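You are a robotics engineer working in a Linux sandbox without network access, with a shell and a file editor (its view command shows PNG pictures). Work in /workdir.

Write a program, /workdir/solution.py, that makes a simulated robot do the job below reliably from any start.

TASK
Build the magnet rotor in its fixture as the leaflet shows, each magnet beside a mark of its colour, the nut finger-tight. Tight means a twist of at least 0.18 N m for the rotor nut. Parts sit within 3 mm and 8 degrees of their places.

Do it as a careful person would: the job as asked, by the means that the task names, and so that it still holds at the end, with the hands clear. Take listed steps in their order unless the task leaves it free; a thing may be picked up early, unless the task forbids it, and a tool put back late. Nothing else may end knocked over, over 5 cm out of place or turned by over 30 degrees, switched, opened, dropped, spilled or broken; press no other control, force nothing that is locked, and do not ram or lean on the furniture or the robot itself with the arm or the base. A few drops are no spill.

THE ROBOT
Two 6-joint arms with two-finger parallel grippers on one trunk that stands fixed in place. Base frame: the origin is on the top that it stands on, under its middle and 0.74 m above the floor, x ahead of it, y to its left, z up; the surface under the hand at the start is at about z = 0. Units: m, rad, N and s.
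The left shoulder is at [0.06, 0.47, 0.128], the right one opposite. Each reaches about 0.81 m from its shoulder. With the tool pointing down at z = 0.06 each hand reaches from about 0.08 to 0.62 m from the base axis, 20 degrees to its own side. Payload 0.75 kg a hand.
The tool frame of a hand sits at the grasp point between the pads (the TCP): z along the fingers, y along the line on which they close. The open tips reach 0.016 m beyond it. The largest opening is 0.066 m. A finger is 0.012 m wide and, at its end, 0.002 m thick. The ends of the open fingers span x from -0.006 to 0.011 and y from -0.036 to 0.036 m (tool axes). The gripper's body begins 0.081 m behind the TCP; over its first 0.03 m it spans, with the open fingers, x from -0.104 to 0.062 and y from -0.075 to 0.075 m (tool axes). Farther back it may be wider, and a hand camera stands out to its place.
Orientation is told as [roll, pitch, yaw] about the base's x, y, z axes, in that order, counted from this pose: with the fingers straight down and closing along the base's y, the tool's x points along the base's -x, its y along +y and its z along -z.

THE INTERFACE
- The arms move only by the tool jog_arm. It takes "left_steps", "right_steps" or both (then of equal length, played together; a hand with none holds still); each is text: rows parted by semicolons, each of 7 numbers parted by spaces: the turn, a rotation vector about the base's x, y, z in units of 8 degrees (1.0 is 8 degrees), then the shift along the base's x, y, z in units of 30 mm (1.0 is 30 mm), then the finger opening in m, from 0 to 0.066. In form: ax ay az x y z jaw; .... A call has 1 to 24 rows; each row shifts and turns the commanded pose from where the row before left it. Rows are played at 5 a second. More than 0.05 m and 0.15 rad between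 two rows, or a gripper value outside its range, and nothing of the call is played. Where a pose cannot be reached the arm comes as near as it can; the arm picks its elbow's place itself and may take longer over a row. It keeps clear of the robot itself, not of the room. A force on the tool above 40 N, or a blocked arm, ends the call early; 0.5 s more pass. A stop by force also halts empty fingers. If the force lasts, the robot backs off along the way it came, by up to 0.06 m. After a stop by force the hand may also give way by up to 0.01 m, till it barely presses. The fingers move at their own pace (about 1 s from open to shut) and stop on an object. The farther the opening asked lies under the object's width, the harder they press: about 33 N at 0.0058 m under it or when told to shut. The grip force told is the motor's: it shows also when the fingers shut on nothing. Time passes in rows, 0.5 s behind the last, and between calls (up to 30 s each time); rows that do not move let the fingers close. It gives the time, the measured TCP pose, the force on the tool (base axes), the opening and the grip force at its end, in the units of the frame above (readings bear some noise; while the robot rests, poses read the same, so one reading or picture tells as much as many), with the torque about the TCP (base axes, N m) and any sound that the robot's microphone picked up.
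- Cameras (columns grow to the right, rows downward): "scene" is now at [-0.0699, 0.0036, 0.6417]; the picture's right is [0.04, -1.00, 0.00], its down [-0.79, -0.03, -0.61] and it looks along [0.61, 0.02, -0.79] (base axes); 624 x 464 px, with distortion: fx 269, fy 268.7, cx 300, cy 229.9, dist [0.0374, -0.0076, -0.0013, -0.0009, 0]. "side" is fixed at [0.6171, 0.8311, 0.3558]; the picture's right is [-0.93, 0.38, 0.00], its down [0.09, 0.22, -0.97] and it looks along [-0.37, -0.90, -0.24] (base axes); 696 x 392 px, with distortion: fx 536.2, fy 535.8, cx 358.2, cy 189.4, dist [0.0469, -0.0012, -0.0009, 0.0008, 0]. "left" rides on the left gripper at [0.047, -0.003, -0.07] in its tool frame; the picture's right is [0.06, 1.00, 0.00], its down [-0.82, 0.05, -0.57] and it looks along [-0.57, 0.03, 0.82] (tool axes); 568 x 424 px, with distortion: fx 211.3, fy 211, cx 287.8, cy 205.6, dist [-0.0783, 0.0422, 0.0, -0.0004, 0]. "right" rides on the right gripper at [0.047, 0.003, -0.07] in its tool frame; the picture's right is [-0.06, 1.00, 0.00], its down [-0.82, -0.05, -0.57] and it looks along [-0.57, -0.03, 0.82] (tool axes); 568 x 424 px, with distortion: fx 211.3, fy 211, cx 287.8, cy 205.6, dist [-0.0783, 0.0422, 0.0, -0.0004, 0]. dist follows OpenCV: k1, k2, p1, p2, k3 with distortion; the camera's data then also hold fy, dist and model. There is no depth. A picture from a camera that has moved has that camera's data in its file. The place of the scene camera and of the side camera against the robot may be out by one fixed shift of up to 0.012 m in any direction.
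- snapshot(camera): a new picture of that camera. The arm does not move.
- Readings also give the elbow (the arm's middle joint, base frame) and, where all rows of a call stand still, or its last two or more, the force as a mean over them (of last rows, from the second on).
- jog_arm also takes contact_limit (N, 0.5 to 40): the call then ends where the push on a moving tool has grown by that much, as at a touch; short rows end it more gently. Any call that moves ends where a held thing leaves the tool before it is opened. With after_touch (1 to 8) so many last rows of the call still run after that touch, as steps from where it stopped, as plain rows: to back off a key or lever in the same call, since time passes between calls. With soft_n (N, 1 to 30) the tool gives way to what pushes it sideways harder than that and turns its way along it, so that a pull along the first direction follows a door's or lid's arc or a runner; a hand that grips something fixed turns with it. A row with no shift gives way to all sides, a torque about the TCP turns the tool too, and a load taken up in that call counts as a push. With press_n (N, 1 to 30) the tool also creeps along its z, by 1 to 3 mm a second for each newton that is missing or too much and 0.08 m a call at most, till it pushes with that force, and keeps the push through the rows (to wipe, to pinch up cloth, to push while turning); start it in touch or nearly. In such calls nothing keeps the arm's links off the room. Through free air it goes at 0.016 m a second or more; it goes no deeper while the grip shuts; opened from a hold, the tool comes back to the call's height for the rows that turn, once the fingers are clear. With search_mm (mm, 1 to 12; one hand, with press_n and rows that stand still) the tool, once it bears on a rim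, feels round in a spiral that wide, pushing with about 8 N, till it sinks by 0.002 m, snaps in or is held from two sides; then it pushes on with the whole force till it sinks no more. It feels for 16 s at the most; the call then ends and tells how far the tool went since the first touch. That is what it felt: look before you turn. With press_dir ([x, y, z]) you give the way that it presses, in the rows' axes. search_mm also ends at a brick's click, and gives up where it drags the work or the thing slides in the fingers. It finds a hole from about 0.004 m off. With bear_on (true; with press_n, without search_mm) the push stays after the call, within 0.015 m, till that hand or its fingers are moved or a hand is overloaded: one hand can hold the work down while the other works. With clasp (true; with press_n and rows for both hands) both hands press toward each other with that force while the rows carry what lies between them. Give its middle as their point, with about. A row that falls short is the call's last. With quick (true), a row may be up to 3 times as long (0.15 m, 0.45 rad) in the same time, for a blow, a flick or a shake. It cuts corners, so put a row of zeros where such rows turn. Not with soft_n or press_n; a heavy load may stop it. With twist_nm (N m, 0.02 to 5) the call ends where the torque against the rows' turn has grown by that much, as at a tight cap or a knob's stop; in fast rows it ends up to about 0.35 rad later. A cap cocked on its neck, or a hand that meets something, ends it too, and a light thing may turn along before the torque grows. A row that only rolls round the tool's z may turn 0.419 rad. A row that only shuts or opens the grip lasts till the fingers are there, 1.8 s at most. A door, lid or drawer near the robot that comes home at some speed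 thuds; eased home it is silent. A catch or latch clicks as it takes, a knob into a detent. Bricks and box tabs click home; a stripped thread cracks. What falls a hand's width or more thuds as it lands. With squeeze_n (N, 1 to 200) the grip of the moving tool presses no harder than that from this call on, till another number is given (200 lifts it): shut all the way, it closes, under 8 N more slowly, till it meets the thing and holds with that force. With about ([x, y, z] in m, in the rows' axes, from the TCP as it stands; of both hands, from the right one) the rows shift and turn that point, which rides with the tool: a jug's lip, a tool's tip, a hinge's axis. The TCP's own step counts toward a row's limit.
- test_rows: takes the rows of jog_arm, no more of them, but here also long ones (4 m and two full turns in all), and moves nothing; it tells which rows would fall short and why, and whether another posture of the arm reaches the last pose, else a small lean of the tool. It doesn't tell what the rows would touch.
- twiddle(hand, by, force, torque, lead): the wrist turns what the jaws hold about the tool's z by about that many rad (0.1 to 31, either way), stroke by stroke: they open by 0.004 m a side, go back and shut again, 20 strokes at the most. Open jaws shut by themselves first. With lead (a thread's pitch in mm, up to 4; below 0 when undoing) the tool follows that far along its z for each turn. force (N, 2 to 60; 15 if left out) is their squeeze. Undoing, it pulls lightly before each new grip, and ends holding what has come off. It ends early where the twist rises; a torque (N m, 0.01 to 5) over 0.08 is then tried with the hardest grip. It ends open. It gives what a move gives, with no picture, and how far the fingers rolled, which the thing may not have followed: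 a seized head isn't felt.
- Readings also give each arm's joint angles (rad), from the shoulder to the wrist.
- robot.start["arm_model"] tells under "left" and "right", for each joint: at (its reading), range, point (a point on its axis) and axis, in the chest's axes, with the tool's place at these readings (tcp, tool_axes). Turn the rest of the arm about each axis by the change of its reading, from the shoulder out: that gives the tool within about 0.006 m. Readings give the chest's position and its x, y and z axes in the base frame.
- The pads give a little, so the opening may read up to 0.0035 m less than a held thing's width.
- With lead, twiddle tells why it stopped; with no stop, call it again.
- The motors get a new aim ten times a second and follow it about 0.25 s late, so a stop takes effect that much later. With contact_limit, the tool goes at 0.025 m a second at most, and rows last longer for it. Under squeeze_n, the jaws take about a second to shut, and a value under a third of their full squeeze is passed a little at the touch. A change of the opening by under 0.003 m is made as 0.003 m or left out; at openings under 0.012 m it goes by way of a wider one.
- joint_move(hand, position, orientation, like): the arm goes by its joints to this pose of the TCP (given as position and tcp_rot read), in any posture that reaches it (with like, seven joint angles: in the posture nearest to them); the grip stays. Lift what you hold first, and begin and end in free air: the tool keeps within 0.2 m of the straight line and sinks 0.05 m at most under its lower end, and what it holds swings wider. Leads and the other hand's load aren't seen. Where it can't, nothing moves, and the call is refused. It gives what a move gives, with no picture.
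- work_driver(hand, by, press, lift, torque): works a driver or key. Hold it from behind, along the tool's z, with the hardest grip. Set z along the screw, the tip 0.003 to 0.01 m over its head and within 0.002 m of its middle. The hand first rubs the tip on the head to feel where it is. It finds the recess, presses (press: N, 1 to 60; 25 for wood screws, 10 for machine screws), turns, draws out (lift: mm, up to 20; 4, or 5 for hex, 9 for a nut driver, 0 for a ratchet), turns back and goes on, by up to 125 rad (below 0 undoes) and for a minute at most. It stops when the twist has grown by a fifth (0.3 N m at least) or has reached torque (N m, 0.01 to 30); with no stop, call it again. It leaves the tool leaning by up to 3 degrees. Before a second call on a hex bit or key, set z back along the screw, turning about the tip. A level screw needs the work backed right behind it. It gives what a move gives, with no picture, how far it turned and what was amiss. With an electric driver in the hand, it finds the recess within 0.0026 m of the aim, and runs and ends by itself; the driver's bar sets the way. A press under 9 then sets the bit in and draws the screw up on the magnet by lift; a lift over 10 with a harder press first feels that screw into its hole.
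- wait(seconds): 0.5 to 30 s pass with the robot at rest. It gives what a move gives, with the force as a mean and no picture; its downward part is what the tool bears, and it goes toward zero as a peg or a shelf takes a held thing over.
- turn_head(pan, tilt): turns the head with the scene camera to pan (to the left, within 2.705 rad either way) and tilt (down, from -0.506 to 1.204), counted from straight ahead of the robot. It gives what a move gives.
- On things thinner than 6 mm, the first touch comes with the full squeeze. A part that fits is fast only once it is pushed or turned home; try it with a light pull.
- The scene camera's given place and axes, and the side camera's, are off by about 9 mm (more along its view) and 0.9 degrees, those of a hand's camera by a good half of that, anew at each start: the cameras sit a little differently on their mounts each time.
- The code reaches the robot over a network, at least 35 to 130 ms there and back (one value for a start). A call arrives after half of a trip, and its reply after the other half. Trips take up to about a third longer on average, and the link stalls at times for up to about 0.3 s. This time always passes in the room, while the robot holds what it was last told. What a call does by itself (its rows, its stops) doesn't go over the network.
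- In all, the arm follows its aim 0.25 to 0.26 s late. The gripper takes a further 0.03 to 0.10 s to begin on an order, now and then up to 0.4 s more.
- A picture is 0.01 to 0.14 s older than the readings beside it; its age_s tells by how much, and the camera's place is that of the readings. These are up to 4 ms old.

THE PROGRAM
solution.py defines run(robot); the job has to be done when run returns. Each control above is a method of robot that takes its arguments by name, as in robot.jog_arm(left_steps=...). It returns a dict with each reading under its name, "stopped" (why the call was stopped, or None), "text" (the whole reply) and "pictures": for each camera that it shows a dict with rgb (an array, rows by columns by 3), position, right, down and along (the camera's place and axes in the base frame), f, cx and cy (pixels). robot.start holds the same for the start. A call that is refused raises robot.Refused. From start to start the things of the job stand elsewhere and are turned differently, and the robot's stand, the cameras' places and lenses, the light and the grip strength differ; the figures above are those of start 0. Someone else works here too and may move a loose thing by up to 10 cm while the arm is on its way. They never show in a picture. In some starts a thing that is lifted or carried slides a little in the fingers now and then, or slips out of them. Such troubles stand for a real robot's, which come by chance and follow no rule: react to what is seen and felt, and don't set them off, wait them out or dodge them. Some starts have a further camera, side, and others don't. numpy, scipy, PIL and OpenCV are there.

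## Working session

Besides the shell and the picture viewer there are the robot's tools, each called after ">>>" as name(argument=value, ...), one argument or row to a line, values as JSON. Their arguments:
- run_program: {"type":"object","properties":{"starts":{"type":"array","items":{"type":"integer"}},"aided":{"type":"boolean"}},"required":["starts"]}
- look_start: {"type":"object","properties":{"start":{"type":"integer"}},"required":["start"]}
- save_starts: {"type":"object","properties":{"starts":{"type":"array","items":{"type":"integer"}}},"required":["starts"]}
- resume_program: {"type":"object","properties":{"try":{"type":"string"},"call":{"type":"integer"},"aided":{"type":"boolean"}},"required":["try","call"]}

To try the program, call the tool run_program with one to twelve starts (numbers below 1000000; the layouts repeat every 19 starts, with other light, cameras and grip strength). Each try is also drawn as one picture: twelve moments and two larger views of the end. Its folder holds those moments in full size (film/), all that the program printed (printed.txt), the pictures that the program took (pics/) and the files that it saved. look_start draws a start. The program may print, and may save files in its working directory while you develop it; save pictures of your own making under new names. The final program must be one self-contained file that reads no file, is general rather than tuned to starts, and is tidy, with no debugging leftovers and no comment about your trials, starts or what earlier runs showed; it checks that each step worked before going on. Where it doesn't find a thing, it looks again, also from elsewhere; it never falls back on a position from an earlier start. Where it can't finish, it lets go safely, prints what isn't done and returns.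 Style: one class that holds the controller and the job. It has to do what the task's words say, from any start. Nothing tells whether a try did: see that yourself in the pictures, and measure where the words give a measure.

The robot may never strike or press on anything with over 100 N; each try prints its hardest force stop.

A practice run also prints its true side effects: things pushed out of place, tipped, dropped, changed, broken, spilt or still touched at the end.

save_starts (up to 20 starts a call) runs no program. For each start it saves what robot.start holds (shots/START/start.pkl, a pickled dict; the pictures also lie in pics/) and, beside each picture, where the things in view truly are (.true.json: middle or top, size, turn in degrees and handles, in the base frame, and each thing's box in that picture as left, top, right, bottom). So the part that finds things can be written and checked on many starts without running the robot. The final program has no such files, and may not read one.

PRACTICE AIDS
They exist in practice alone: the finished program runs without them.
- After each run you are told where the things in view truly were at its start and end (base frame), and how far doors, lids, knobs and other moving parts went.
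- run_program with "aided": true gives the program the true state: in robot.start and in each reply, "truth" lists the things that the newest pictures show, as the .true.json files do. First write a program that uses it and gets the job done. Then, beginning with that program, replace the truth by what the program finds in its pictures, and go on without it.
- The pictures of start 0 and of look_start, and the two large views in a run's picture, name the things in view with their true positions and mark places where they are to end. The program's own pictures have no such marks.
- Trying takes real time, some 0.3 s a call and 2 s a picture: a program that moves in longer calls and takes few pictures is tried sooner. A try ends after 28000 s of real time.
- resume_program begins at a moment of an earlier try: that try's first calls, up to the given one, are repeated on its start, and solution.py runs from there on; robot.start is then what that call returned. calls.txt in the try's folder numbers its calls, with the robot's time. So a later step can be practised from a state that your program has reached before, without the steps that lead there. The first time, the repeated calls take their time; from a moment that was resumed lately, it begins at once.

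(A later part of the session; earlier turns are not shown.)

```bash
cd /workdir; wc -l src/*.py; cat runs/019_start13/log.txt | cut -c1-260 | tail -120
```

```text
   80 src/a_geom.py
  184 src/b_vision.py
  206 src/c_models.py
   95 src/c_search.py
  233 src/d_arm.py
  508 src/e_job.py
 1306 total
577 sight #124 r core_edges[1, 3, 5, 0] q0.94 [-1.8 -0.6  0.1] [ 0.5  0.1 -2.7]
581 sink blue (-0.0,0.6,49.5|2) (-0.4,-0.4,46.9|3) (-0.5,-0.1,45.2|4) (-0.5,-0.0,43.3|4) (-0.4,0.3,41.4|4) F22 e0.86
590 sink blue (-0.4,0.3,41.4|4) (-0.7,-0.5,38.8|3) (-0.7,-0.4,39.0|1) (-0.3,0.7,38.3|1) (-0.2,0.6,36.8|3) (-0.0,1.0,36.3|3) (-0.7,0.3,35.9|6) (-0.9,0.2,36.0|6) (-0.8,0.5,35.9|4) (-1.3,1.2,36.1|9) F19 e0.92
593 held #125 blue q0.84 w4.0 [-0.2  0.1  0.1] [ 0.2  0.3 -0. ]
593 sight #126 r core_edges[1, 3, 5, 0] q0.92 [-1.2 -0.8 -0.3] [ 0.2  0.1 -2.4]
595 held #127 blue q0.86 w4.0 [ 0.6 -0.1 -0.3] [-0.1 -0.7  0. ]
595 sight #128 r core_edges[1, 3, 5, 0] q0.92 [-1.5 -0.8 -0.2] [ 0.1 -0.1 -2.5]
597 sink blue (2.1,0.9,48.0|4) (0.7,0.8,44.2|4) (-0.2,0.1,41.0|5) F9 e0.88
602 sink blue (-0.2,0.1,41.0|5) (-0.2,-0.0,37.7|4) (-1.2,0.5,36.6|7) (-2.2,0.9,36.3|9) (-2.2,1.2,36.3|9) (-2.3,1.1,36.3|11) F19 e0.92
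604 held #129 blue q0.79 w4.0 [ 0.4 -0.1 -0.6] [0.1 0.2 0. ]
604 sight #130 r core_edges[1, 3, 5, 0] q0.95 [-1.1 -1.3 -0.3] [ 0.1 -0.3 -2.5]
606 held #131 blue q0.89 w4.0 [ 0.9 -0.  -0.3] [-0.1 -1.3  0. ]
606 sight #132 r core_edges[1, 3, 5, 0] q0.96 [-1.5 -1.3 -0.1] [-0.  -0.  -2.6]
608 sink blue (0.8,0.3,45.1|4) (0.5,-0.1,42.6|4) (0.5,-0.1,40.1|4) F10 e0.87
611 sink blue (0.5,-0.1,40.1|4) (0.3,-0.3,37.2|4) (0.4,-0.1,36.6|2) (0.5,1.0,35.9|4) (-2.1,1.8,35.2|11) F20 e0.89
624 sink blue (-2.1,1.8,35.2|11) (-2.1,2.3,35.2|13) (-2.0,2.7,35.1|14) (-1.6,2.8,35.0|16) (-1.2,3.4,34.8|17) (-1.0,3.3,34.7|18) (-0.4,3.3,34.2|18) ~(1.1,3.0,33.3|12) (1.1,3.0,33.3|16) (1.2,3.3,33.0|17) (2.6,3.7,31.9|20) F24 e0.97
627 held #133 blue q0.90 w4.0 [-10.8  -0.1  -5.5] [-0.2 -1.1  0.3]
627 sight #134 r core_edges[1, 3, 5, 0] q0.95 [-1.7 -1.2 -0.1] [ 0.1  0.  -0.6]
629 held #135 blue q0.70 w4.0 [-0.1 -0.1 -1.8] [0.1 1.  0.1]
629 sight #136 r core_edges[1, 3, 5, 0] q0.99 [-1.5 -0.5  0.2] [-0.1 -0.  -0.6]
631 sink blue (-0.1,-1.6,46.2|-6) (0.5,0.2,45.0|-3) (0.5,-0.1,41.7|4) F11 e0.65
634 sink blue (0.5,-0.1,41.7|4) (0.4,0.2,40.1|5) (0.2,0.4,36.1|4) (0.1,0.4,33.9|5) F14 e0.67
636 sink blue (0.1,0.4,33.9|5) (0.1,0.1,27.9|5) (0.3,0.9,23.6|3) F15 e0.71
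===== blue 4
641 plan_pick blue right direct=True lean 0
647 travel miss [-0.7  1.5  5.1]
647 sight #137 r tray_edges q0.99 [6.2 2.7 1. ] [-0.7 -0.1 -3. ]
650 sight #138 r magnet_edgesblue0.016 q0.97 [ 4.1 -2.3 -5.7] [-0.3 -0.1  0.6]
652 sight #139 r magnet_edgesblue0.016 q0.88 [ 3.4  0.5 -5.8] [0.8 0.1 0.1]
654 sink None (-1.4,-0.9,14.9|4) (-0.9,-0.8,11.7|5) (0.1,0.1,8.1|5) F5 e2.34
658 sink None (0.1,0.1,8.1|5) (0.0,-0.2,6.7|4) (0.4,-0.5,4.0|5) (0.9,-0.5,2.0|3) (0.5,-0.6,1.2|5) (0.5,-0.2,-0.5|4) F5 e2.35
662 held #140 blue q1.00 w4.0 [-0.1  0.   0.1] [ 0.  -0.2 -0. ]
670 held #141 blue q0.78 w4.0 [-0.9  0.1 -0.2] [ 0.1 -1.2 -0. ]
670 sight #142 r core_edges[1, 3, 5, 0, 2] q0.83 [ 0.9 -2.7 -0. ] [ 0.1  0.  -0.8]
672 held #143 blue q0.85 w4.0 [ 0.1 -0.  -0.7] [ 0.1  0.9 -0. ]
672 sight #144 r core_edges[1, 3, 5, 0, 2] q0.81 [ 0.2 -3.  -0.2] [ 0.1 -0.2 -0.5]
677 sink blue (-0.7,-0.2,48.1|1) (-0.6,0.5,48.3|2) (0.3,-0.4,45.9|1) (0.3,0.0,44.4|3) (0.5,0.5,44.2|3) (0.4,-0.5,42.0|2) F14 e1.29
678 held #145 blue q0.88 w4.0 [-0.1  0.2  0.4] [ 0.3 -0.3  0.1]
678 sight #146 r core_edges[1, 3, 5, 0, 2] q0.81 [-0.1 -3.4 -0.2] [ 0.1 -0.1 -0.2]
680 held #147 blue q0.88 w4.0 [ 0.3 -0.1 -0.6] [-0.2  0.1 -0.1]
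680 sight #148 r core_edges[1, 3, 5, 0, 2] q0.81 [ 0.  -3.6 -0.2] [-0.   0.  -0.3]
683 sink blue (-1.0,-0.4,43.6|1) (-1.1,-0.4,44.0|3) (-1.0,0.0,42.6|3) (-0.9,-0.2,41.1|3) F3 e1.28
684 held #149 blue q0.85 w4.0 [-0.1 -0.1 -0.1] [-0.   0.3 -0. ]
   surprise 16 [-0.  -0.  -0.  -0.5  0.7  0. ] now [ 0.2 -0.5  0.1  2.5  2.6  0.6]
684 sight #150 r core_edges[1, 3, 5, 0, 2] q0.84 [ 1.3 -7.4  0. ] [ 0.   0.  -0.4]
685 held #151 blue q0.79 w4.0 [-0.1  0.2  0.3] [ 0.3 -0.2  0. ]
685 sight #152 r core_edges[1, 3, 5, 0, 2] q0.87 [ 0.9 -5.9  0. ] [-0.4 -0.1 -0.8]
693 sink blue (-0.0,1.2,49.5|2) (-0.5,0.1,48.6|2) (-0.4,0.7,47.7|3) (-0.7,-0.1,44.9|2) (-0.9,-1.0,43.2|2) (-0.5,-0.5,43.2|3) (0.1,0.1,43.3|2) (0.7,0.1,41.8|2) F12 e1.31
698 sink blue (0.7,0.1,41.8|2) (0.5,0.8,40.8|4) (0.2,0.8,40.3|3) (0.2,0.6,38.6|4) (-0.2,-0.3,34.9|2) (-0.1,-0.2,33.7|2) F11 e1.34
702 sink blue (-0.1,-0.2,33.7|2) (-0.2,-0.1,30.6|3) (-0.1,0.1,28.1|3) (-0.1,0.1,25.5|3) (0.1,0.3,24.9|4) (-0.1,0.2,23.1|3) F6 e1.38
716 survey fixture[208   2] tray[ 178 -203] stand[190 170] ring[246 236] nut[ 244 -118]
===== ring None
716 plan_pick ring left direct=True lean 0
726 sight #153 l ring_edges q0.79 [ 2.5  0.3 -1.8] [-0.8 -0.6  0. ]
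726 plan_pick ring left direct=True lean 0
732 sight #154 l ring_edges q0.85 [-1.8  0.9  1.1] [-1.6 -0.8 -0. ]
733 sight #155 l ring_edges q0.88 [-0.5  0.  -0.7] [-1.5 -0.5 -0.1]
735 sink None (-1.8,-1.8,13.0|3) (0.2,-0.6,9.4|5) (0.5,0.2,8.1|6) F6 e2.25
739 sink None (0.5,0.2,8.1|6) (0.1,0.5,6.5|5) (-0.7,1.4,4.3|4) (-0.2,1.0,2.6|4) (-0.2,0.5,0.5|4) F4 e2.25
742 held #156 ring q0.83 w55.4 [-0.1  0.2  0.1] [-0.3 -0.3 -0. ]
749 held #157 ring q0.89 w55.4 [0.2 0.  0.2] [-0.1 -0.1  0. ]
749 sight #158 l fixture_edges q0.99 [ 0.4 -0.8  0.1] [ 0. -0. -0.]
750 held #159 ring q0.85 w55.4 [-0.   0.   0.1] [ 0. -0.  0.]
750 sight #160 l fixture_edges q1.00 [-0.1 -0.1  0.1] [ 0.  0. -0.]
753 sink ring (0.6,-3.2,41.5|-1) (0.3,-0.7,35.7|2) (0.0,0.1,34.5|1) F20 e1.11
760 sink ring (0.0,0.1,34.5|1) (-0.5,1.1,32.7|0) (-0.3,0.9,31.9|1) (-0.7,1.2,29.4|1) (-0.6,0.7,29.5|0) (-0.1,-0.2,29.6|0) (-0.1,-0.3,28.1|2) (-0.1,-0.6,27.1|2) (-0.2,-0.4,23.7|1) F14 e1.16
773 sink ring (-0.2,-0.4,23.7|1) (-0.4,-0.5,20.0|2) (-0.3,-1.0,17.4|2) (-0.7,-0.4,13.5|4) (-0.7,-0.5,11.1|4) (-0.6,-0.6,9.4|5) (-0.6,-0.6,8.1|8) (-0.1,-1.2,8.0|10) ~(0.3,-1.3,7.5|9) (0.3,-1.2,7.5|9) (0.3,-1.1,7.5|11) F14 e1.24
777 held #161 ring q0.76 w55.4 [-0.2  1.4  0.5] [19.7 -3.2 -0.2]
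777 sight #162 l fixture_edges q1.00 [ 0.1 -0.3  0.1] [ 0.3  0.1 -0. ]
780 held #163 ring q0.76 w55.4 [0.  1.  0.9] [ 0.8  0.6 -0. ]
780 sight #164 l fixture_edges q0.97 [-0.7  0.7  0. ] [0.1 0.  0.1]
787 sink ring (-0.4,0.5,40.5|-1) (0.7,0.2,40.2|0) (0.7,0.6,38.5|0) (0.8,0.6,38.6|0) (0.7,0.2,37.5|1) (0.8,-0.2,37.1|1) (0.8,0.2,35.9|1) (0.6,0.8,32.9|0) F10 e1.55
793 sink ring (0.6,0.8,32.9|0) (0.8,0.4,32.5|1) (0.9,0.0,31.9|2) (-0.2,0.7,29.9|1) (-0.3,0.4,29.0|2) (-0.1,-0.6,29.2|2) (0.2,-0.9,28.2|2) (-0.3,0.1,26.2|2) F6 e1.58
806 sink ring (-0.3,0.1,26.2|2) (-0.1,-0.2,23.0|2) (-1.0,1.0,18.6|3) (-0.5,-0.1,17.8|5) (-0.6,-0.7,15.4|5) (-0.9,-0.1,12.2|5) (-0.6,-1.2,10.0|9) (-0.5,-2.4,9.1|13) ~(-0.6,-1.3,2.1|4) (0.2,-1.7,1.5|9) (0.4,-2.0,1.3|13) F14 e1.65
821 survey fixture[208   2] tray[ 178 -203] stand[190 170] nut[ 244 -118]
===== nut None
821 plan_pick nut right direct=True lean 0
828 sight #165 r nut_edges q0.72 [ 1.6 -9.   3.2] [-0.7  0.3  0. ]
828 plan_pick nut right direct=True lean 0
832 sight #166 r nut_edges q0.66 [ 1.5  1.5 -4.2] [-0.4 -0.2 -0. ]
834 sight #167 r nut_edges q0.66 [ 0.2  0.9 -0.7] [-0.8  0.1 -0. ]
836 sink None (-0.8,-0.3,13.5|4) (-0.3,0.5,9.8|4) (-0.2,0.4,6.9|4) F5 e1.87
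840 sink None (-0.2,0.4,6.9|4) (-0.4,0.3,5.3|5) (-0.9,-0.5,3.1|5) (-0.3,-1.5,1.4|3) (-0.3,-1.1,-1.5|4) F4 e1.88
843 held #168 nut q0.62 w26.7 [ 0.7  0.1 -1. ] [-1.3 -0.6 -0. ]
851 held #169 nut q0.60 w26.7 [-0.2  0.   0.3] [0.4 0.4 0. ]
851 sight #170 r fixture_edges q0.60 [-1.3  1.4  0. ] [-0.1 -0.  -0.4]
853 held #171 nut q0.57 w26.7 [-0.  0. -0.] [-0.1 -0.2 -0. ]
853 sight #172 r fixture_edges q0.69 [ 0.1  0.  -0.2] [-0.1  0.1  0.1]
857 sink nut (-1.1,0.8,31.0|4) (-1.6,0.4,30.0|4) (-1.5,0.8,28.1|5) (-1.3,1.2,26.4|4) (-0.8,1.1,23.9|10) F14 e1.11
858 held #173 nut q0.59 w26.7 [ 0.1  0.3 -0.6] [-0.8  1.5 -0. ]
858 sight #174 r fixture_edges q0.67 [-0.1  0.4 -0.1] [-0.4  0.2  0.2]
860 held #175 nut q0.59 w26.7 [-0.3 -0.4  0.4] [-0.9  0.6 -0. ]
860 sight #176 r fixture_edges q0.61 [-0.1 -0.2  0.2] [ 0.1 -0.1 -0. ]
863 sink nut (0.7,1.2,29.2|2) (0.6,0.8,28.1|2) (0.3,-0.6,26.2|2) (0.3,-0.3,25.3|3) F17 e1.12
877 sink nut (0.3,-0.3,25.3|3) (0.2,-0.9,23.7|3) (0.6,-0.0,23.4|4) (0.5,-0.2,23.4|6) (0.7,0.0,23.4|4) (0.8,0.3,23.4|6) (0.9,0.6,23.1|7) (0.7,0.5,22.3|8) ~(0.2,-1.8,18.7|-0) (1.0,-1.1,18.3|3) (1.4,0.4,18.3|5) (1.1,0.9,16.0|8) F15 e1.17
888 sink nut (1.1,0.9,16.0|8) (1.4,1.2,15.6|11) (1.5,1.3,15.5|14) (1.4,1.1,15.4|13) (1.3,1.2,15.3|14) (1.4,1.4,15.1|16) (1.1,1.2,15.1|12) ~(0.4,1.8,14.6|14) (0.8,2.4,14.1|16) F19 e1.21
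890 held #177 nut q0.26 w23.4 [0. 0. 0.] [0. 0. 0.]
Traceback (most recent call last):
  File "solution.py", line 1374, in run
    try: b.build()
         ~~~~~~~^^
  File "solution.py", line 1304, in build
    self.fit_part(name, slot)
    ~~~~~~~~~~~~~^^^^^^^^^^^^
  File "solution.py", line 1369, in fp2
    def fp2(*a): P('=====',*a); return fp(*a)
                                       ~~^^^^
  File "solution.py", line 1282, in fit_part
    self.mount(arm, slot)
    ~~~~~~~~~~^^^^^^^^^^^
  File "solution.py", line 1234, in mount
    self.check_load(arm)
    ~~~~~~~~~~~~~~~^^^^^
  File "solution.py", line 1344, in cl2
    try: cl(arm)
         ~~^^^^^
  File "solution.py", line 1176, in check_load
    raise Trouble(f"the {name} does not sit well in the fingers")
<run_path>.Trouble: the nut does not sit well in the fingers
```

```bash
cd /workdir; cat src/e_job.py
```

```text
    def sight(self, arm, model, guess, span=0, cover=(), level=0.0, **options):
        """The pose of a thing that stands upright near a guess, or None where it does not show.

        Where its level is known, the sighting also corrects the arm's errors."""
        self.view = hide(self.look(arm), *cover)
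        if span:
            guess = slide(self.view, model, guess, span)
        rough, _ = fit(self.view, model, guess, [0.015] * 3 + [0.05] * 3, (8, 5, 3))
        seen, quality = fit(self.view, model, rough, [0.01] * 3 + [0.03] * 3)
        if quality < 0.5 or seen[2, 2] < np.cos(9 * DEG) or (level is not None and abs(seen[2, 3] - level) > 0.02):
            return None
        return seen if level is None else self.learn_errors(arm, self.view, seen, level, **options)

    # ------------------------------------------------------------ knowing the table
    # Places are kept as the scene camera gives them; each arm has its own shift against that.

    def shift(self, arm):
        return self.fixture_pose(arm)[:3, 3] - self.places["fixture"]

    def overviews(self):
        """Pictures of the whole table: from the head at several angles, then from the hands."""
        for arm in self.arms:
            self.park(arm)
        for pan, tilt in ((0.0, 1.1), (0.4, 1.0), (-0.4, 1.0)):
            self.note(self.robot.turn_head(pan=pan, tilt=tilt))
            yield to_view(self.robot.snapshot(camera="scene")["pictures"]["scene"])
        for arm in self.arms:
            side = np.sign(arm.chain.points[1, 1])
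            self.glide(arm, tool_pose([0.18, side * 0.26, 0.26], -side * 0.9))
            view = self.look(arm)
            self.park(arm)
            if "fixture" in self.places:
                view.pose = pose(-self.shift(arm)) @ view.pose
            yield view

    def find_station(self):
        for view in self.overviews():
            self.leaflet = leaflet_distance(view)
            found = [peaks(likeness(view, name) * (self.leaflet > 0), 1, least)
                     for name, least in (("fixture", 0.7), ("tray", 0.2))]
            if all(found):
                self.places["fixture"], self.places["tray"] = (best[0][0] for best in found)
                for arm in self.arms:
                    arm.errors[12:14] = self.places["fixture"][:2]
                return
        raise Trouble("the fixture and the magnet tray are not in sight")

    def survey(self, wanted):
        """Finds the loose parts anew, and goes on looking until the wanted one is among them."""
        names = [name for name in ("shaft", "core", "ring", "nut") if name not in self.mounted]
        for view in self.overviews():
            free = (self.leaflet > 0) & (norm(CELLS) > 0.05)
            for name, half in (("fixture", (0.04, 0.05)), ("tray", (0.045, 0.065)), ("stand", (0.02, 0.02))):
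                if name in self.places:
                    free &= (np.abs(CELLS - self.places[name])[..., :2] > half).any(-1)
            sought, options = names + ["stand"] * ("stand" not in self.places), []
            for name in sought:
                scores = likeness(view, name) * free
                for other, place in self.wrong:
                    scores[norm(CELLS - place) < 0.02 * (other == name)] *= 0.6
                options.append(peaks(scores, 3, 0.33) + [(None, 0.0)])
            apart = (choice for choice in product(*options)
                     if all(a is None or b is None or norm(a - b) > 0.033 for (a, _), (b, _) in combinations(choice, 2)))
            for name, (place, _) in zip(sought, max(apart, key=lambda choice: sum(score for _, score in choice))):
                self.places.pop(name, None)
                if place is not None:
                    self.places[name] = place
            if wanted in self.places or wanted not in names:
                return
        raise Trouble(f"the {wanted} is not in sight")

    def obstacles(self, arm, skip):
        """Upright blocks as x, y, half length, half width, rounding and top."""
        sizes = {"fixture": [(0.05, 0.06, 0.001, 0.012), (0, 0, 0.026, BOSS_TOP)],
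                 "tray": [(0.048, 0.066, 0.004, 0.007), (0.037, 0.049, 0.004, 0.047)],
                 "stand": [(0.03, 0.03, 0.005, 0.007), (0, 0, 0.024, STAND_TOP)]}
        sizes.update({name: [(0, 0, item.radius + 0.005, item.height)] for name, item in PARTS.items()})
        blocks = [(0, 0, 0, 0, 0.045, 0.09), (-0.015, 0, 0, 0, 0.02, 0.7)]
        blocks += [(*other.chain.points[1, :2], 0, 0, 0.085, 0.2) for other in self.arms]
        for name, place in self.places.items():
            if name not in skip:
                blocks += [(*(place + self.shift(arm))[:2], *size) for size in sizes[name]]
        for name in set(self.mounted) - set(skip):
            blocks += [(*arm.errors[12:14], 0, 0, norm(solid[0, :2]), PARTS[name].seat + solid[:, 2].max())
                       for solid in PARTS[name].solids]
        return np.array(blocks)

    def clearance(self, arm, points, skip=()):
        blocks = self.obstacles(arm, skip)
        beside = norm(np.maximum(np.abs(points[:, None, :2] - blocks[:, :2]) - blocks[:, 2:4], 0)) - blocks[:, 4]
        leaning_back = points - self.shift(arm) - points[:, 2:] * X / 2.75
        return min(np.maximum(beside, points[:, 2:] - blocks[:, 5]).min(),
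                   np.maximum(self.leaflet[cell_of(leaning_back)], points[:, 2] - 0.28).min())

    # ------------------------------------------------------------ getting about

    def comfort(self, arm, tools, opening, skip=()):
        """How good some poses of a hand are: None if out of reach, else mostly their clearance."""
        joints = [solve(arm.chain, tool) for tool in tools]
        if not all(within_reach(arm.chain, angles) for angles in joints):
            return None
        room = self.clearance(arm, np.vstack([apply(tool, hand_points(opening)) for tool in tools]), skip)
        return room, min(room, 0.02) - 0.001 * abs(joints[0][5]) - 0.02 * max(0.0, 0.9 - min(q[2] for q in joints))

    def travel(self, arm, goal, skip=()):
        """Goes up to the goal's height at least, over to it by a way that is clear, and down."""
        start = self.tool(arm)
        if start[2, 3] < goal[2, 3] - 0.005:
            self.glide(arm, at_height(start, self.highest(arm, start, goal[2, 3])), pace=0.015)
            start = self.tool(arm)
        points = hand_points(arm.jaw)
        if arm.load:
            points = np.vstack([points, *(apply(arm.held, solid) for solid in PARTS[arm.load].solids)])
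        over = at_height(goal, self.highest(arm, goal, start[2, 3]))
        aside = pose([0.2, 0.5 * arm.chain.points[1, 1], max(start[2, 3], goal[2, 3])])
        back = (start[:3, 3] - goal[:3, 3]) * [1, 1, 0]
        ways = [[pose(0.08 * back / norm(back)) @ over] * int(norm(back) > 0.12)]
        ways += [[pose(0.06 * bearing(angle * DEG)) @ over] for angle in range(0, 360, 60)]
        ways += [[pose(aside[:3, 3], frame[:3, :3]) for frame in (start, goal)] + way for way in ways]
        best, room = None, -1.0
        for way in ways:
            track = [arm.joints + arm.errors[:6]]
            if all(within_reach(arm.chain, solve(arm.chain, frame)) for frame in way):
                for frame in way + [over]:
                    track += list(self.track(arm, track[-1], frame, 0.012)[1:])
                rooms = [self.clearance(arm, apply(forward(arm.chain, joints)[0], points), skip) for joints in track]
                enough = min(0.012, rooms[0], rooms[-1]) - 0.002
                if min(rooms) > room:
                    best, room = way, min(rooms)
                if room >= enough:
                    break
        for frame in best:
            self.glide(arm, frame)
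        self.glide(arm, over, pace=0.02)
        if over[2, 3] > goal[2, 3] + 0.005:
            self.glide(arm, goal, pace=0.02)

    def highest(self, arm, frame, height):
        """The greatest height up to a given one at which a pose is within reach."""
        while height > frame[2, 3] and not within_reach(arm.chain, solve(arm.chain, at_height(frame, height))):
            height -= 0.004
        return max(height, frame[2, 3])

    def park(self, arm):
        goal = tool_pose([0.24, 0.9 * arm.chain.points[1, 1], 0.25], 0.0)
        if norm(gap(self.tool(arm), goal)[:3]) > 0.03:
            if self.leaflet is None or "fixture" not in self.places:
                self.glide(arm, goal)
            else:
                self.travel(arm, at_height(goal, 0.19))
                self.glide(arm, goal)

    def take_turn(self, arm):
        """Sends the other arm out of the way. An arm's first turn starts with a look at the fixture."""
        self.park(self.arms[arm is self.arms[0]])
        if arm.knows_fixture:
            return
        arm.jaw = OPEN
        toward = heading(self.places["fixture"] - arm.chain.points[1])
        for height, yaw, span in ((HOVER, 0.5 * toward, 55), (0.13, 0.0, 15)):
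            spots = (tool_pose(self.fixture_pose(arm)[:3, 3] - back * bearing(toward) + height * Z, yaw)
                     for back in np.arange(0, 0.3, 0.01))
            spot = next(spot for spot in spots if within_reach(arm.chain, solve(arm.chain, pose(0.02 * Z) @ spot)))
            if self.clearance(arm, apply(spot, hand_points(OPEN))) > 0.01 or not arm.knows_fixture:
                self.travel(arm, spot)
                self.sight_fixture(arm, span)
                arm.knows_fixture = True

    def covers(self, arm, names):
        """Outlines of the given mounted parts and of the part in the hand."""
        solids = [apply(self.fixture_pose(arm), solid + PARTS[name].seat * Z)
                  for name in names if name not in COLOURS for solid in PARTS[name].solids]
        return solids + [apply(self.tool(arm) @ arm.held, solid) for solid in PARTS[arm.load].solids] if arm.load else solids

    def sight_fixture(self, arm, span=0):
        for span in (span, span + 25):
            seen = self.sight(arm, fixture_edges, self.fixture_pose(arm), span, self.covers(arm, self.mounted),
                              landmark=True)
            if seen is not None:
                return seen
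        raise Trouble(f"the {arm.side} hand does not see the fixture")

    # ------------------------------------------------------------ planning

    def seat_of(self, arm, name, slot):
        """Where a part belongs, as far as it is known without a new look."""
        return self.fixture_pose(arm) @ pose(PARTS[name].seat * Z) @ in_slot(slot)

    def carry_height(self, name):
        """How high a part's foot is carried."""
        return {"shaft": 0.065, "red": 0.110, "blue": 0.110}.get(name, 0.143)

    def plan_mounting(self, arm, name, held, seat):
        """The best way round for a held part on its seat, as merit and pose, or None."""
        item, options = PARTS[name], []
        for angle in item.turns:
            turned = seat @ turn(angle * Z)
            tools = [at_height(turned, height) @ inverse(held) for height in (item.seat + item.stop, self.carry_height(name))]
            rating = self.comfort(arm, tools, item.width + 0.004, ("fixture", *PARTS))
            if rating and rating[0] > 0:
                options.append((rating[1], turned))
        return max(options, key=lambda option: option[0], default=None)

    def plan_grips(self, arm, name, where, leans=(0.0,), skip=()):
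        """The ways in which an arm can take a part, as merit, room, and the part's pose in the hand."""
        item, options = PARTS[name], []
        for lean, yaw in product(leans, item.grips):
            held = inverse(grip_pose(item, yaw, lean))
            tool = where @ inverse(held)
            rating = self.comfort(arm, [tool, at_height(tool, max(HOVER - 0.02, tool[2, 3]))], approach_opening(item),
                                  (name, *skip))
            if rating:
                options.append((rating[1] - 0.015 * abs(lean) - 0.004 * (name == "shaft") * abs(yaw), rating[0], held))
        return sorted(options, key=lambda option: -option[0])

    def plan_direct(self, arm, name, where, slot, skip=()):
        """The best grip with which an arm can both take a part and mount it, as merit and pose, or None."""
        options, seat = [], self.seat_of(arm, name, slot)
        for merit, room, held in self.plan_grips(arm, name, where, skip=skip):
            key_in_view = name != "shaft" or held[0, 0] < -0.7
            mounting = room > 0.002 and key_in_view and self.plan_mounting(arm, name, held, seat)
            if mounting:
                options.append((merit + mounting[0], held))
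            if len(PARTS[name].turns) > 2:
                break
        return max(options, key=lambda option: option[0], default=None)

    def plan_pick(self, name, place, yaw, slot, arms, skip=()):
        """The arm and the grip for a part, and whether that arm can go on to mount it."""
        wheres = [(arm, pose(place + self.shift(arm)) @ turn(yaw * Z)) for arm in arms]
        direct = [(plan, arm) for arm, where in wheres for plan in [self.plan_direct(arm, name, where, slot, skip)] if plan]
        if direct:
            (_, held), arm = max(direct, key=lambda option: option[0][0])
            return arm, held, True
        others = [(option, arm) for arm, where in wheres
                  for option in self.plan_grips(arm, name, where, (0.0, 0.3, -0.3, 0.55, -0.55), skip)[:1]]
        if not others:
            raise Trouble(f"the {name} is out of reach")
        (_, _, held), arm = max(others, key=lambda option: option[0][0])
        return arm, held, False

    def plan_spot(self, arm, slot):
        """A free spot to stand the held part on, from which an arm can mount it."""
        name, item, now = arm.load, PARTS[arm.load], self.tool(arm) @ arm.held
        middle = self.places["fixture"]
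        spots = [np.array([x, y, 0.0]) for x in np.arange(0.06, 0.46, 0.02) for y in np.arange(-0.36, 0.37, 0.02)]
        rooms = [self.clearance(arm, (spot + self.shift(arm))[None] + 0.003 * Z, (name,)) - item.radius for spot in spots]
        order = np.argsort([-min(room, 0.06) + 0.1 * norm(spot - middle) for spot, room in zip(spots, rooms)])
        for spot in (spots[index] for index in order if rooms[index] > 0.015):
            if any(norm((spot - other.chain.points[1])[:2]) > 0.55 for other in (arm, self.nearest_arm())):
                continue
            for yaw in np.radians([0, 60, -60, 120, -120, 180]):
                where = pose(spot + self.shift(arm)) @ turn((heading(now[:3, 0]) + yaw) * Z)
                tools = [at_height(where, height) @ inverse(arm.held) for height in (0.0, 0.07)]
                rating = self.comfort(arm, tools, approach_opening(item), (name,))
                if rating and rating[0] > 0.008 and any(
                        self.plan_direct(other, name, pose(self.shift(other) - self.shift(arm)) @ where, slot)
                        for other in self.arms):
                    return where
        raise Trouble(f"there is no free spot for the {name}")

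    def nearest_arm(self):
        return min(self.arms, key=lambda arm: norm(arm.chain.points[1] - self.places["fixture"]))

    # ------------------------------------------------------------ handling

    def find_key(self, arm, where):
        """Looks at the standing shaft from several sides. Returns its pose and whether its key showed."""
        tools = [tool_pose(where[:3, 3] + 0.095 * Z, yaw) for yaw in np.radians(np.arange(0, 360, 30))]
        tools = [tool for tool in tools if (self.comfort(arm, [tool], OPEN, ("shaft",)) or [0])[0] > 0.008]
        tools.sort(key=lambda tool: solve(arm.chain, tool)[5] * -np.sign(arm.joints[5] + 1e-9))
        self.settle(arm, pose(where[:3, 3] + 0.095 * Z, self.tool(arm)[:3, :3]), np.eye(4), 0.004, 0.02)
        sightings = []
        for tool in tools:
            self.glide(arm, pose(where[:3, 3] + 0.095 * Z, tool[:3, :3]))
            seen = self.sight(arm, shaft_edges, pose(where[:3, 3]), 10, level=where[2, 3], doubts=PARTS["shaft"].doubts)
            if seen is None:
                raise Trouble("the shaft is no longer where it was")
            where = pose(seen[:3, 3])
            sightings.append((self.view, where @ swing(Z, seen[:3, 2])))
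        angle, shown = key_turn(sightings)
        return where @ turn(angle * Z), shown

    def sight_part(self, arm, name, guess, span, level=0.0):
        """The pose of a standing part. The core's is turned to its marks and its keyway."""
        item = PARTS[name]
        if name == "core":
            view = self.look(arm)
            guess = slide(view, core_rims, guess, max(span, 4))
            guess, span = fit(view, core_rims, guess, [0.015] * 3 + [0.03, 0.03, 1e-4], (6, 4, 2))[0], 0
            guess = guess @ turn(best_turn([(view, guess)], core_edges, 120 * DEG)[0] * Z)
        seen = self.sight(arm, item.edges, guess, span, level=level, doubts=item.doubts)
        if seen is not None and name == "core":
            seen = max((seen @ turn(third * 120 * DEG * Z) for third in range(3)),
                       key=lambda frame: support(self.view, frame, keyway_edges))
        return seen

    def pick_loose(self, name):
        """Finds a loose part and takes it. Returns the arm and whether it can mount the part."""
        item = PARTS[name]
        if name not in self.places:
            self.survey(name)
        for _ in range(3):
            place = self.places[name]
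            arm, held, _ = self.plan_pick(name, place, 0.0, None, self.arms)
            self.take_turn(arm)
            where = pose(place + self.shift(arm))
            arm.jaw = OPEN
            self.travel(arm, self.hover(arm, where @ inverse(held)))
            where = self.sight_part(arm, name, where, 40)
            if where is None:
                self.wrong.append((name, self.places.pop(name)))
                raise Trouble(f"the {name} is not where it seemed to be")
            self.places[name] = where[:3, 3] * [1, 1, 0] - self.shift(arm)
            if norm(self.places[name] - place) < 0.025:
                break
        where, sure = self.find_key(arm, where) if name == "shaft" else (upright(where), True)
        _, held, direct = self.plan_pick(name, self.places[name], heading(where[:3, 0]), None, [arm])
        self.take(arm, name, where, held)
        return arm, direct and sure

    def hover(self, arm, tool):
        return at_height(tool, self.highest(arm, tool, HOVER))

    def take(self, arm, name, where, held, level=0.0):
        """Closes in on a standing part by sight, grips it and lifts it a little."""
        item = PARTS[name]
        above = 0.004 if name == "shaft" else item.height - item.tips + 0.006
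        if name != "shaft":
            self.travel(arm, self.hover(arm, where @ inverse(held)))
        self.settle(arm, pose((above + 0.01) * Z) @ where, held, pace=0.02)
        arm.jaw = approach_opening(item)
        model = partial(item.edges, covered=POCKET * (level > 0)) if name in COLOURS else item.edges
        for last in (False, True):
            seen = self.sight(arm, model, where, 10, level=None if name in COLOURS else level, doubts=item.doubts)
            if seen is None:
                self.places.pop(name, None)
                raise Trouble(f"the {name} is no longer where it was")
            where = self.stand_up(seen, name, level, None if name in COLOURS or name == "core" else where)
            if not last:
                self.glide(arm, pose(above * Z) @ where @ inverse(held), pace=0.003)
        self.places.pop(name, None)
        self.sink(arm, where, held, 0.008, 0.004)
        if self.sink(arm, where, held)[2] < 0.004:
            self.grip(arm, 0.0)
        if not -0.004 < arm.width - item.width < 0.005 or arm.width < 0.002:
            self.let_go(arm, item)
            raise Trouble(f"the fingers did not close on the {name}")
        arm.load, arm.held = name, inverse(self.tool(arm)) @ where
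        arm.held[1, 3] = 0.0
        self.glide(arm, pose(0.025 * Z) @ self.tool(arm), pace=0.005)

    def stand_up(self, seen, name, level, like):
        """A sighted pose made upright and moved along the line of sight to its known level."""
        top = apply(seen, (COLLAR_TOP if name == "shaft" else PARTS[name].height) * Z)
        ray, rise = top - self.view.pose[:3, 3], top[2] - seen[2, 3]
        if name not in ("core", "shaft"):
            top = top + ray * (level + rise - top[2]) / ray[2]
        return pose(top - rise * Z) @ turn(heading((seen if like is None else like)[:3, 0]) * Z)

    def check_load(self, arm):
        """Sees how the held part sits in the fingers now."""
        name, item = arm.load, PARTS[arm.load]
        view, tool = self.look(arm), self.tool(arm)
        if arm.width < max(item.width - 0.005, 0.002):
            arm.load = None
            raise Trouble(f"the {name} has slipped out of the fingers")
        doubt = [0.004, 0.0004, 0.002, 0.01, 0.05, 0.01] if name in COLOURS else [0.004] * 3 + [0.05] * 3
        seen, quality = fit(view, item.edges, tool @ arm.held, doubt, (5, 3, 2, 1.5))
        if quality < 0.8:
            for tilt in np.radians([0, 3, -3, 7, -7, 12, -12, 18, -18, 26, -26]):
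                guess = tool @ pose(0.01 * Z) @ turn(tilt * Y) @ pose(-0.01 * Z) @ arm.held
                other, merit = fit(view, item.edges, slide(view, item.edges, guess, 25), doubt, (8, 5, 3, 2, 1.5))
                if merit > quality + 0.06:
                    seen, quality = other, merit
        if quality < 0.55:
            raise Trouble(f"the {name} does not sit well in the fingers")
        if name == "shaft":
            angle, shown = key_turn([(view, seen)])
            seen = seen @ turn(angle * Z * (shown and abs(wrap(angle)) > 9 * DEG))
        arm.held = inverse(tool) @ seen

    def let_go(self, arm, item):
        tool = self.tool(arm)
        self.nudge(arm, np.eye(4), [0, 0, 0.005, 0, 0, 0])
        self.grip(arm, item.width + 0.005 if item.width < 0.01 else approach_opening(item))
        arm.load = None
        self.glide(arm, pose(0.012 * Z) @ tool, pace=0.004, free=False)
        self.glide(arm, at_height(tool, self.highest(arm, tool, max(HOVER, tool[2, 3] + 0.012))), pace=0.015)

    def put_down(self, arm, slot):
        """Stands the held part on a free spot. Returns its pose there."""
        name = arm.load
        self.check_load(arm)
        where = self.plan_spot(arm, slot)
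        self.travel(arm, at_height(where, 0.07) @ inverse(arm.held))
        self.settle(arm, at_height(where, 0.02), arm.held, 0.003, 0.015)
        self.check_load(arm)
        self.glide(arm, at_height(where, 0.009) @ inverse(arm.held), pace=0.003)
        self.sink(arm, where, arm.held, -0.01, gain=0.2)
        where = at_height(upright(self.tool(arm) @ arm.held), 0.0)
        self.let_go(arm, PARTS[name])
        self.places[name] = where[:3, 3] - self.shift(arm)
        return where

    def sight_seat(self, arm, name, slot):
        if slot is None:
            return self.sight_fixture(arm) @ pose(PARTS[name].seat * Z)
        return self.sight_core(arm) @ in_slot(slot)

    def sight_core(self, arm):
        """The mounted core's pose."""
        level = PARTS["core"].seat
        cover = self.covers(arm, ()) + [apply(self.fixture_pose(arm), drum(0.0085, 0.098, 0.13))]
        for span in (8, 25):
            seen = self.sight(arm, partial(core_edges, filled=self.slots), self.fixture_pose(arm) @ pose(level * Z),
                              span, cover, level)
            if seen is not None:
                return seen
        raise Trouble("the core does not show on the shaft")

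    def mount(self, arm, slot):
        """Carries the held part to the rotor and fits it."""
        name, item = arm.load, PARTS[arm.load]
        self.check_load(arm)
        rough = self.seat_of(arm, name, slot)
        plan = self.plan_mounting(arm, name, arm.held, rough)
        if plan is None:
            raise Trouble(f"the {name} cannot be mounted as it is held")
        way_round, seat = inverse(rough) @ plan[1], plan[1]
        self.travel(arm, at_height(seat, self.carry_height(name)) @ inverse(arm.held))
        for attempt in range(8):
            self.settle(arm, pose((item.mouth + 0.013) * Z) @ seat, arm.held)
            for last in (False, True):
                self.check_load(arm)
                seat = self.sight_seat(arm, name, slot) @ way_round
                if not last:
                    self.glide(arm, pose((item.mouth + 0.008) * Z) @ seat @ inverse(arm.held), pace=0.003)
            miss = self.sink(arm, seat, arm.held, item.mouth + 0.002)
            if norm(miss[:2]) > item.aim * (1 + 0.15 * attempt):
                continue
            rolls = np.radians([6, 12, 18] if len(item.turns) == 1 else [3])
            miss = self.sink(arm, seat, arm.held, max(item.mouth - 0.006, item.stop), rolls=rolls)
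            if miss[2] < item.mouth - 0.004:
                miss = self.sink(arm, seat, arm.held, item.stop, 0.004, 0.2, 8.0, rolls)
            if miss[2] < item.stop + 0.0045:
                return
            self.glide(arm, pose((item.mouth + 0.013 - miss[2]) * Z) @ self.tool(arm), pace=0.005, free=False)
        raise Trouble(f"the {name} does not go in")

    def pick_magnet(self, colour, slot):
        """Takes the next magnet of a colour from the tray. Returns the arm and whether it can mount the magnet."""
        row = sum(slot_colour(done) == colour for done in self.slots)
        pocket = np.array([0.026 if colour == "blue" else -0.026, 0.044 * (1 - row), TRAY_TOP])
        arm, held, direct = self.plan_pick(colour, self.places["tray"] + pocket, 0.0, slot, self.arms, ("tray",))
        self.take_turn(arm)
        tray = pose(self.places["tray"] + self.shift(arm))
        arm.jaw = OPEN
        self.travel(arm, self.hover(arm, tray @ pose(pocket) @ inverse(held)))
        tray = self.sight(arm, tray_edges, tray, 30, doubts=(0.002, 0.7 * DEG))
        if tray is None:
            raise Trouble("the magnet tray does not show")
        self.places["tray"] = tray[:3, 3] * [1, 1, 0] - self.shift(arm)
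        self.take(arm, colour, at_height(upright(tray) @ pose(pocket), TRAY_TOP), held, TRAY_TOP)
        return arm, direct

    # ------------------------------------------------------------ the job

    def fit_part(self, name, slot=None):
        arm, direct = self.pick_loose(name) if slot is None else self.pick_magnet(name, slot)
        if not direct:
            where = self.put_down(arm, slot)
            if slot is None:
                arm, direct = self.pick_loose(name)
            else:
                arm, held, direct = self.plan_pick(name, self.places[name], heading(where[:3, 0]), slot, self.arms)
                self.take_turn(arm)
                arm.jaw = OPEN
                where = pose(self.places[name] + self.shift(arm), where[:3, :3])
                self.travel(arm, self.hover(arm, where @ inverse(held)))
                seen = self.sight(arm, PARTS[name].edges, where, 30, level=None)
                self.take(arm, name, self.stand_up(seen, name, 0.0, where), held)
        self.mount(arm, slot)
        if name == "nut":
            self.tighten(arm)
        self.let_go(arm, PARTS[name])
        self.mounted.append(name)
        self.slots += [slot] * (slot is not None)

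    def tighten(self, arm):
        for _ in range(4):
            reply = self.note(self.robot.twiddle(hand=arm.side, by=20, force=15, torque=0.35, lead=1.5))
            self.lose_track(arm)
            P(reply["text"][:400], fmt(self.tool(arm)))
            self.sight(arm, nut_edges, self.tool(arm) @ arm.held, 20, level=None)

    def build(self):
        for arm in self.arms:
            self.park(arm)
            self.calibrate_camera(arm)
        self.find_station()
        for name, slot in STEPS:
            if slot is None:
                self.survey(name)
            self.fit_part(name, slot)
        for arm in self.arms:
            self.park(arm)
```

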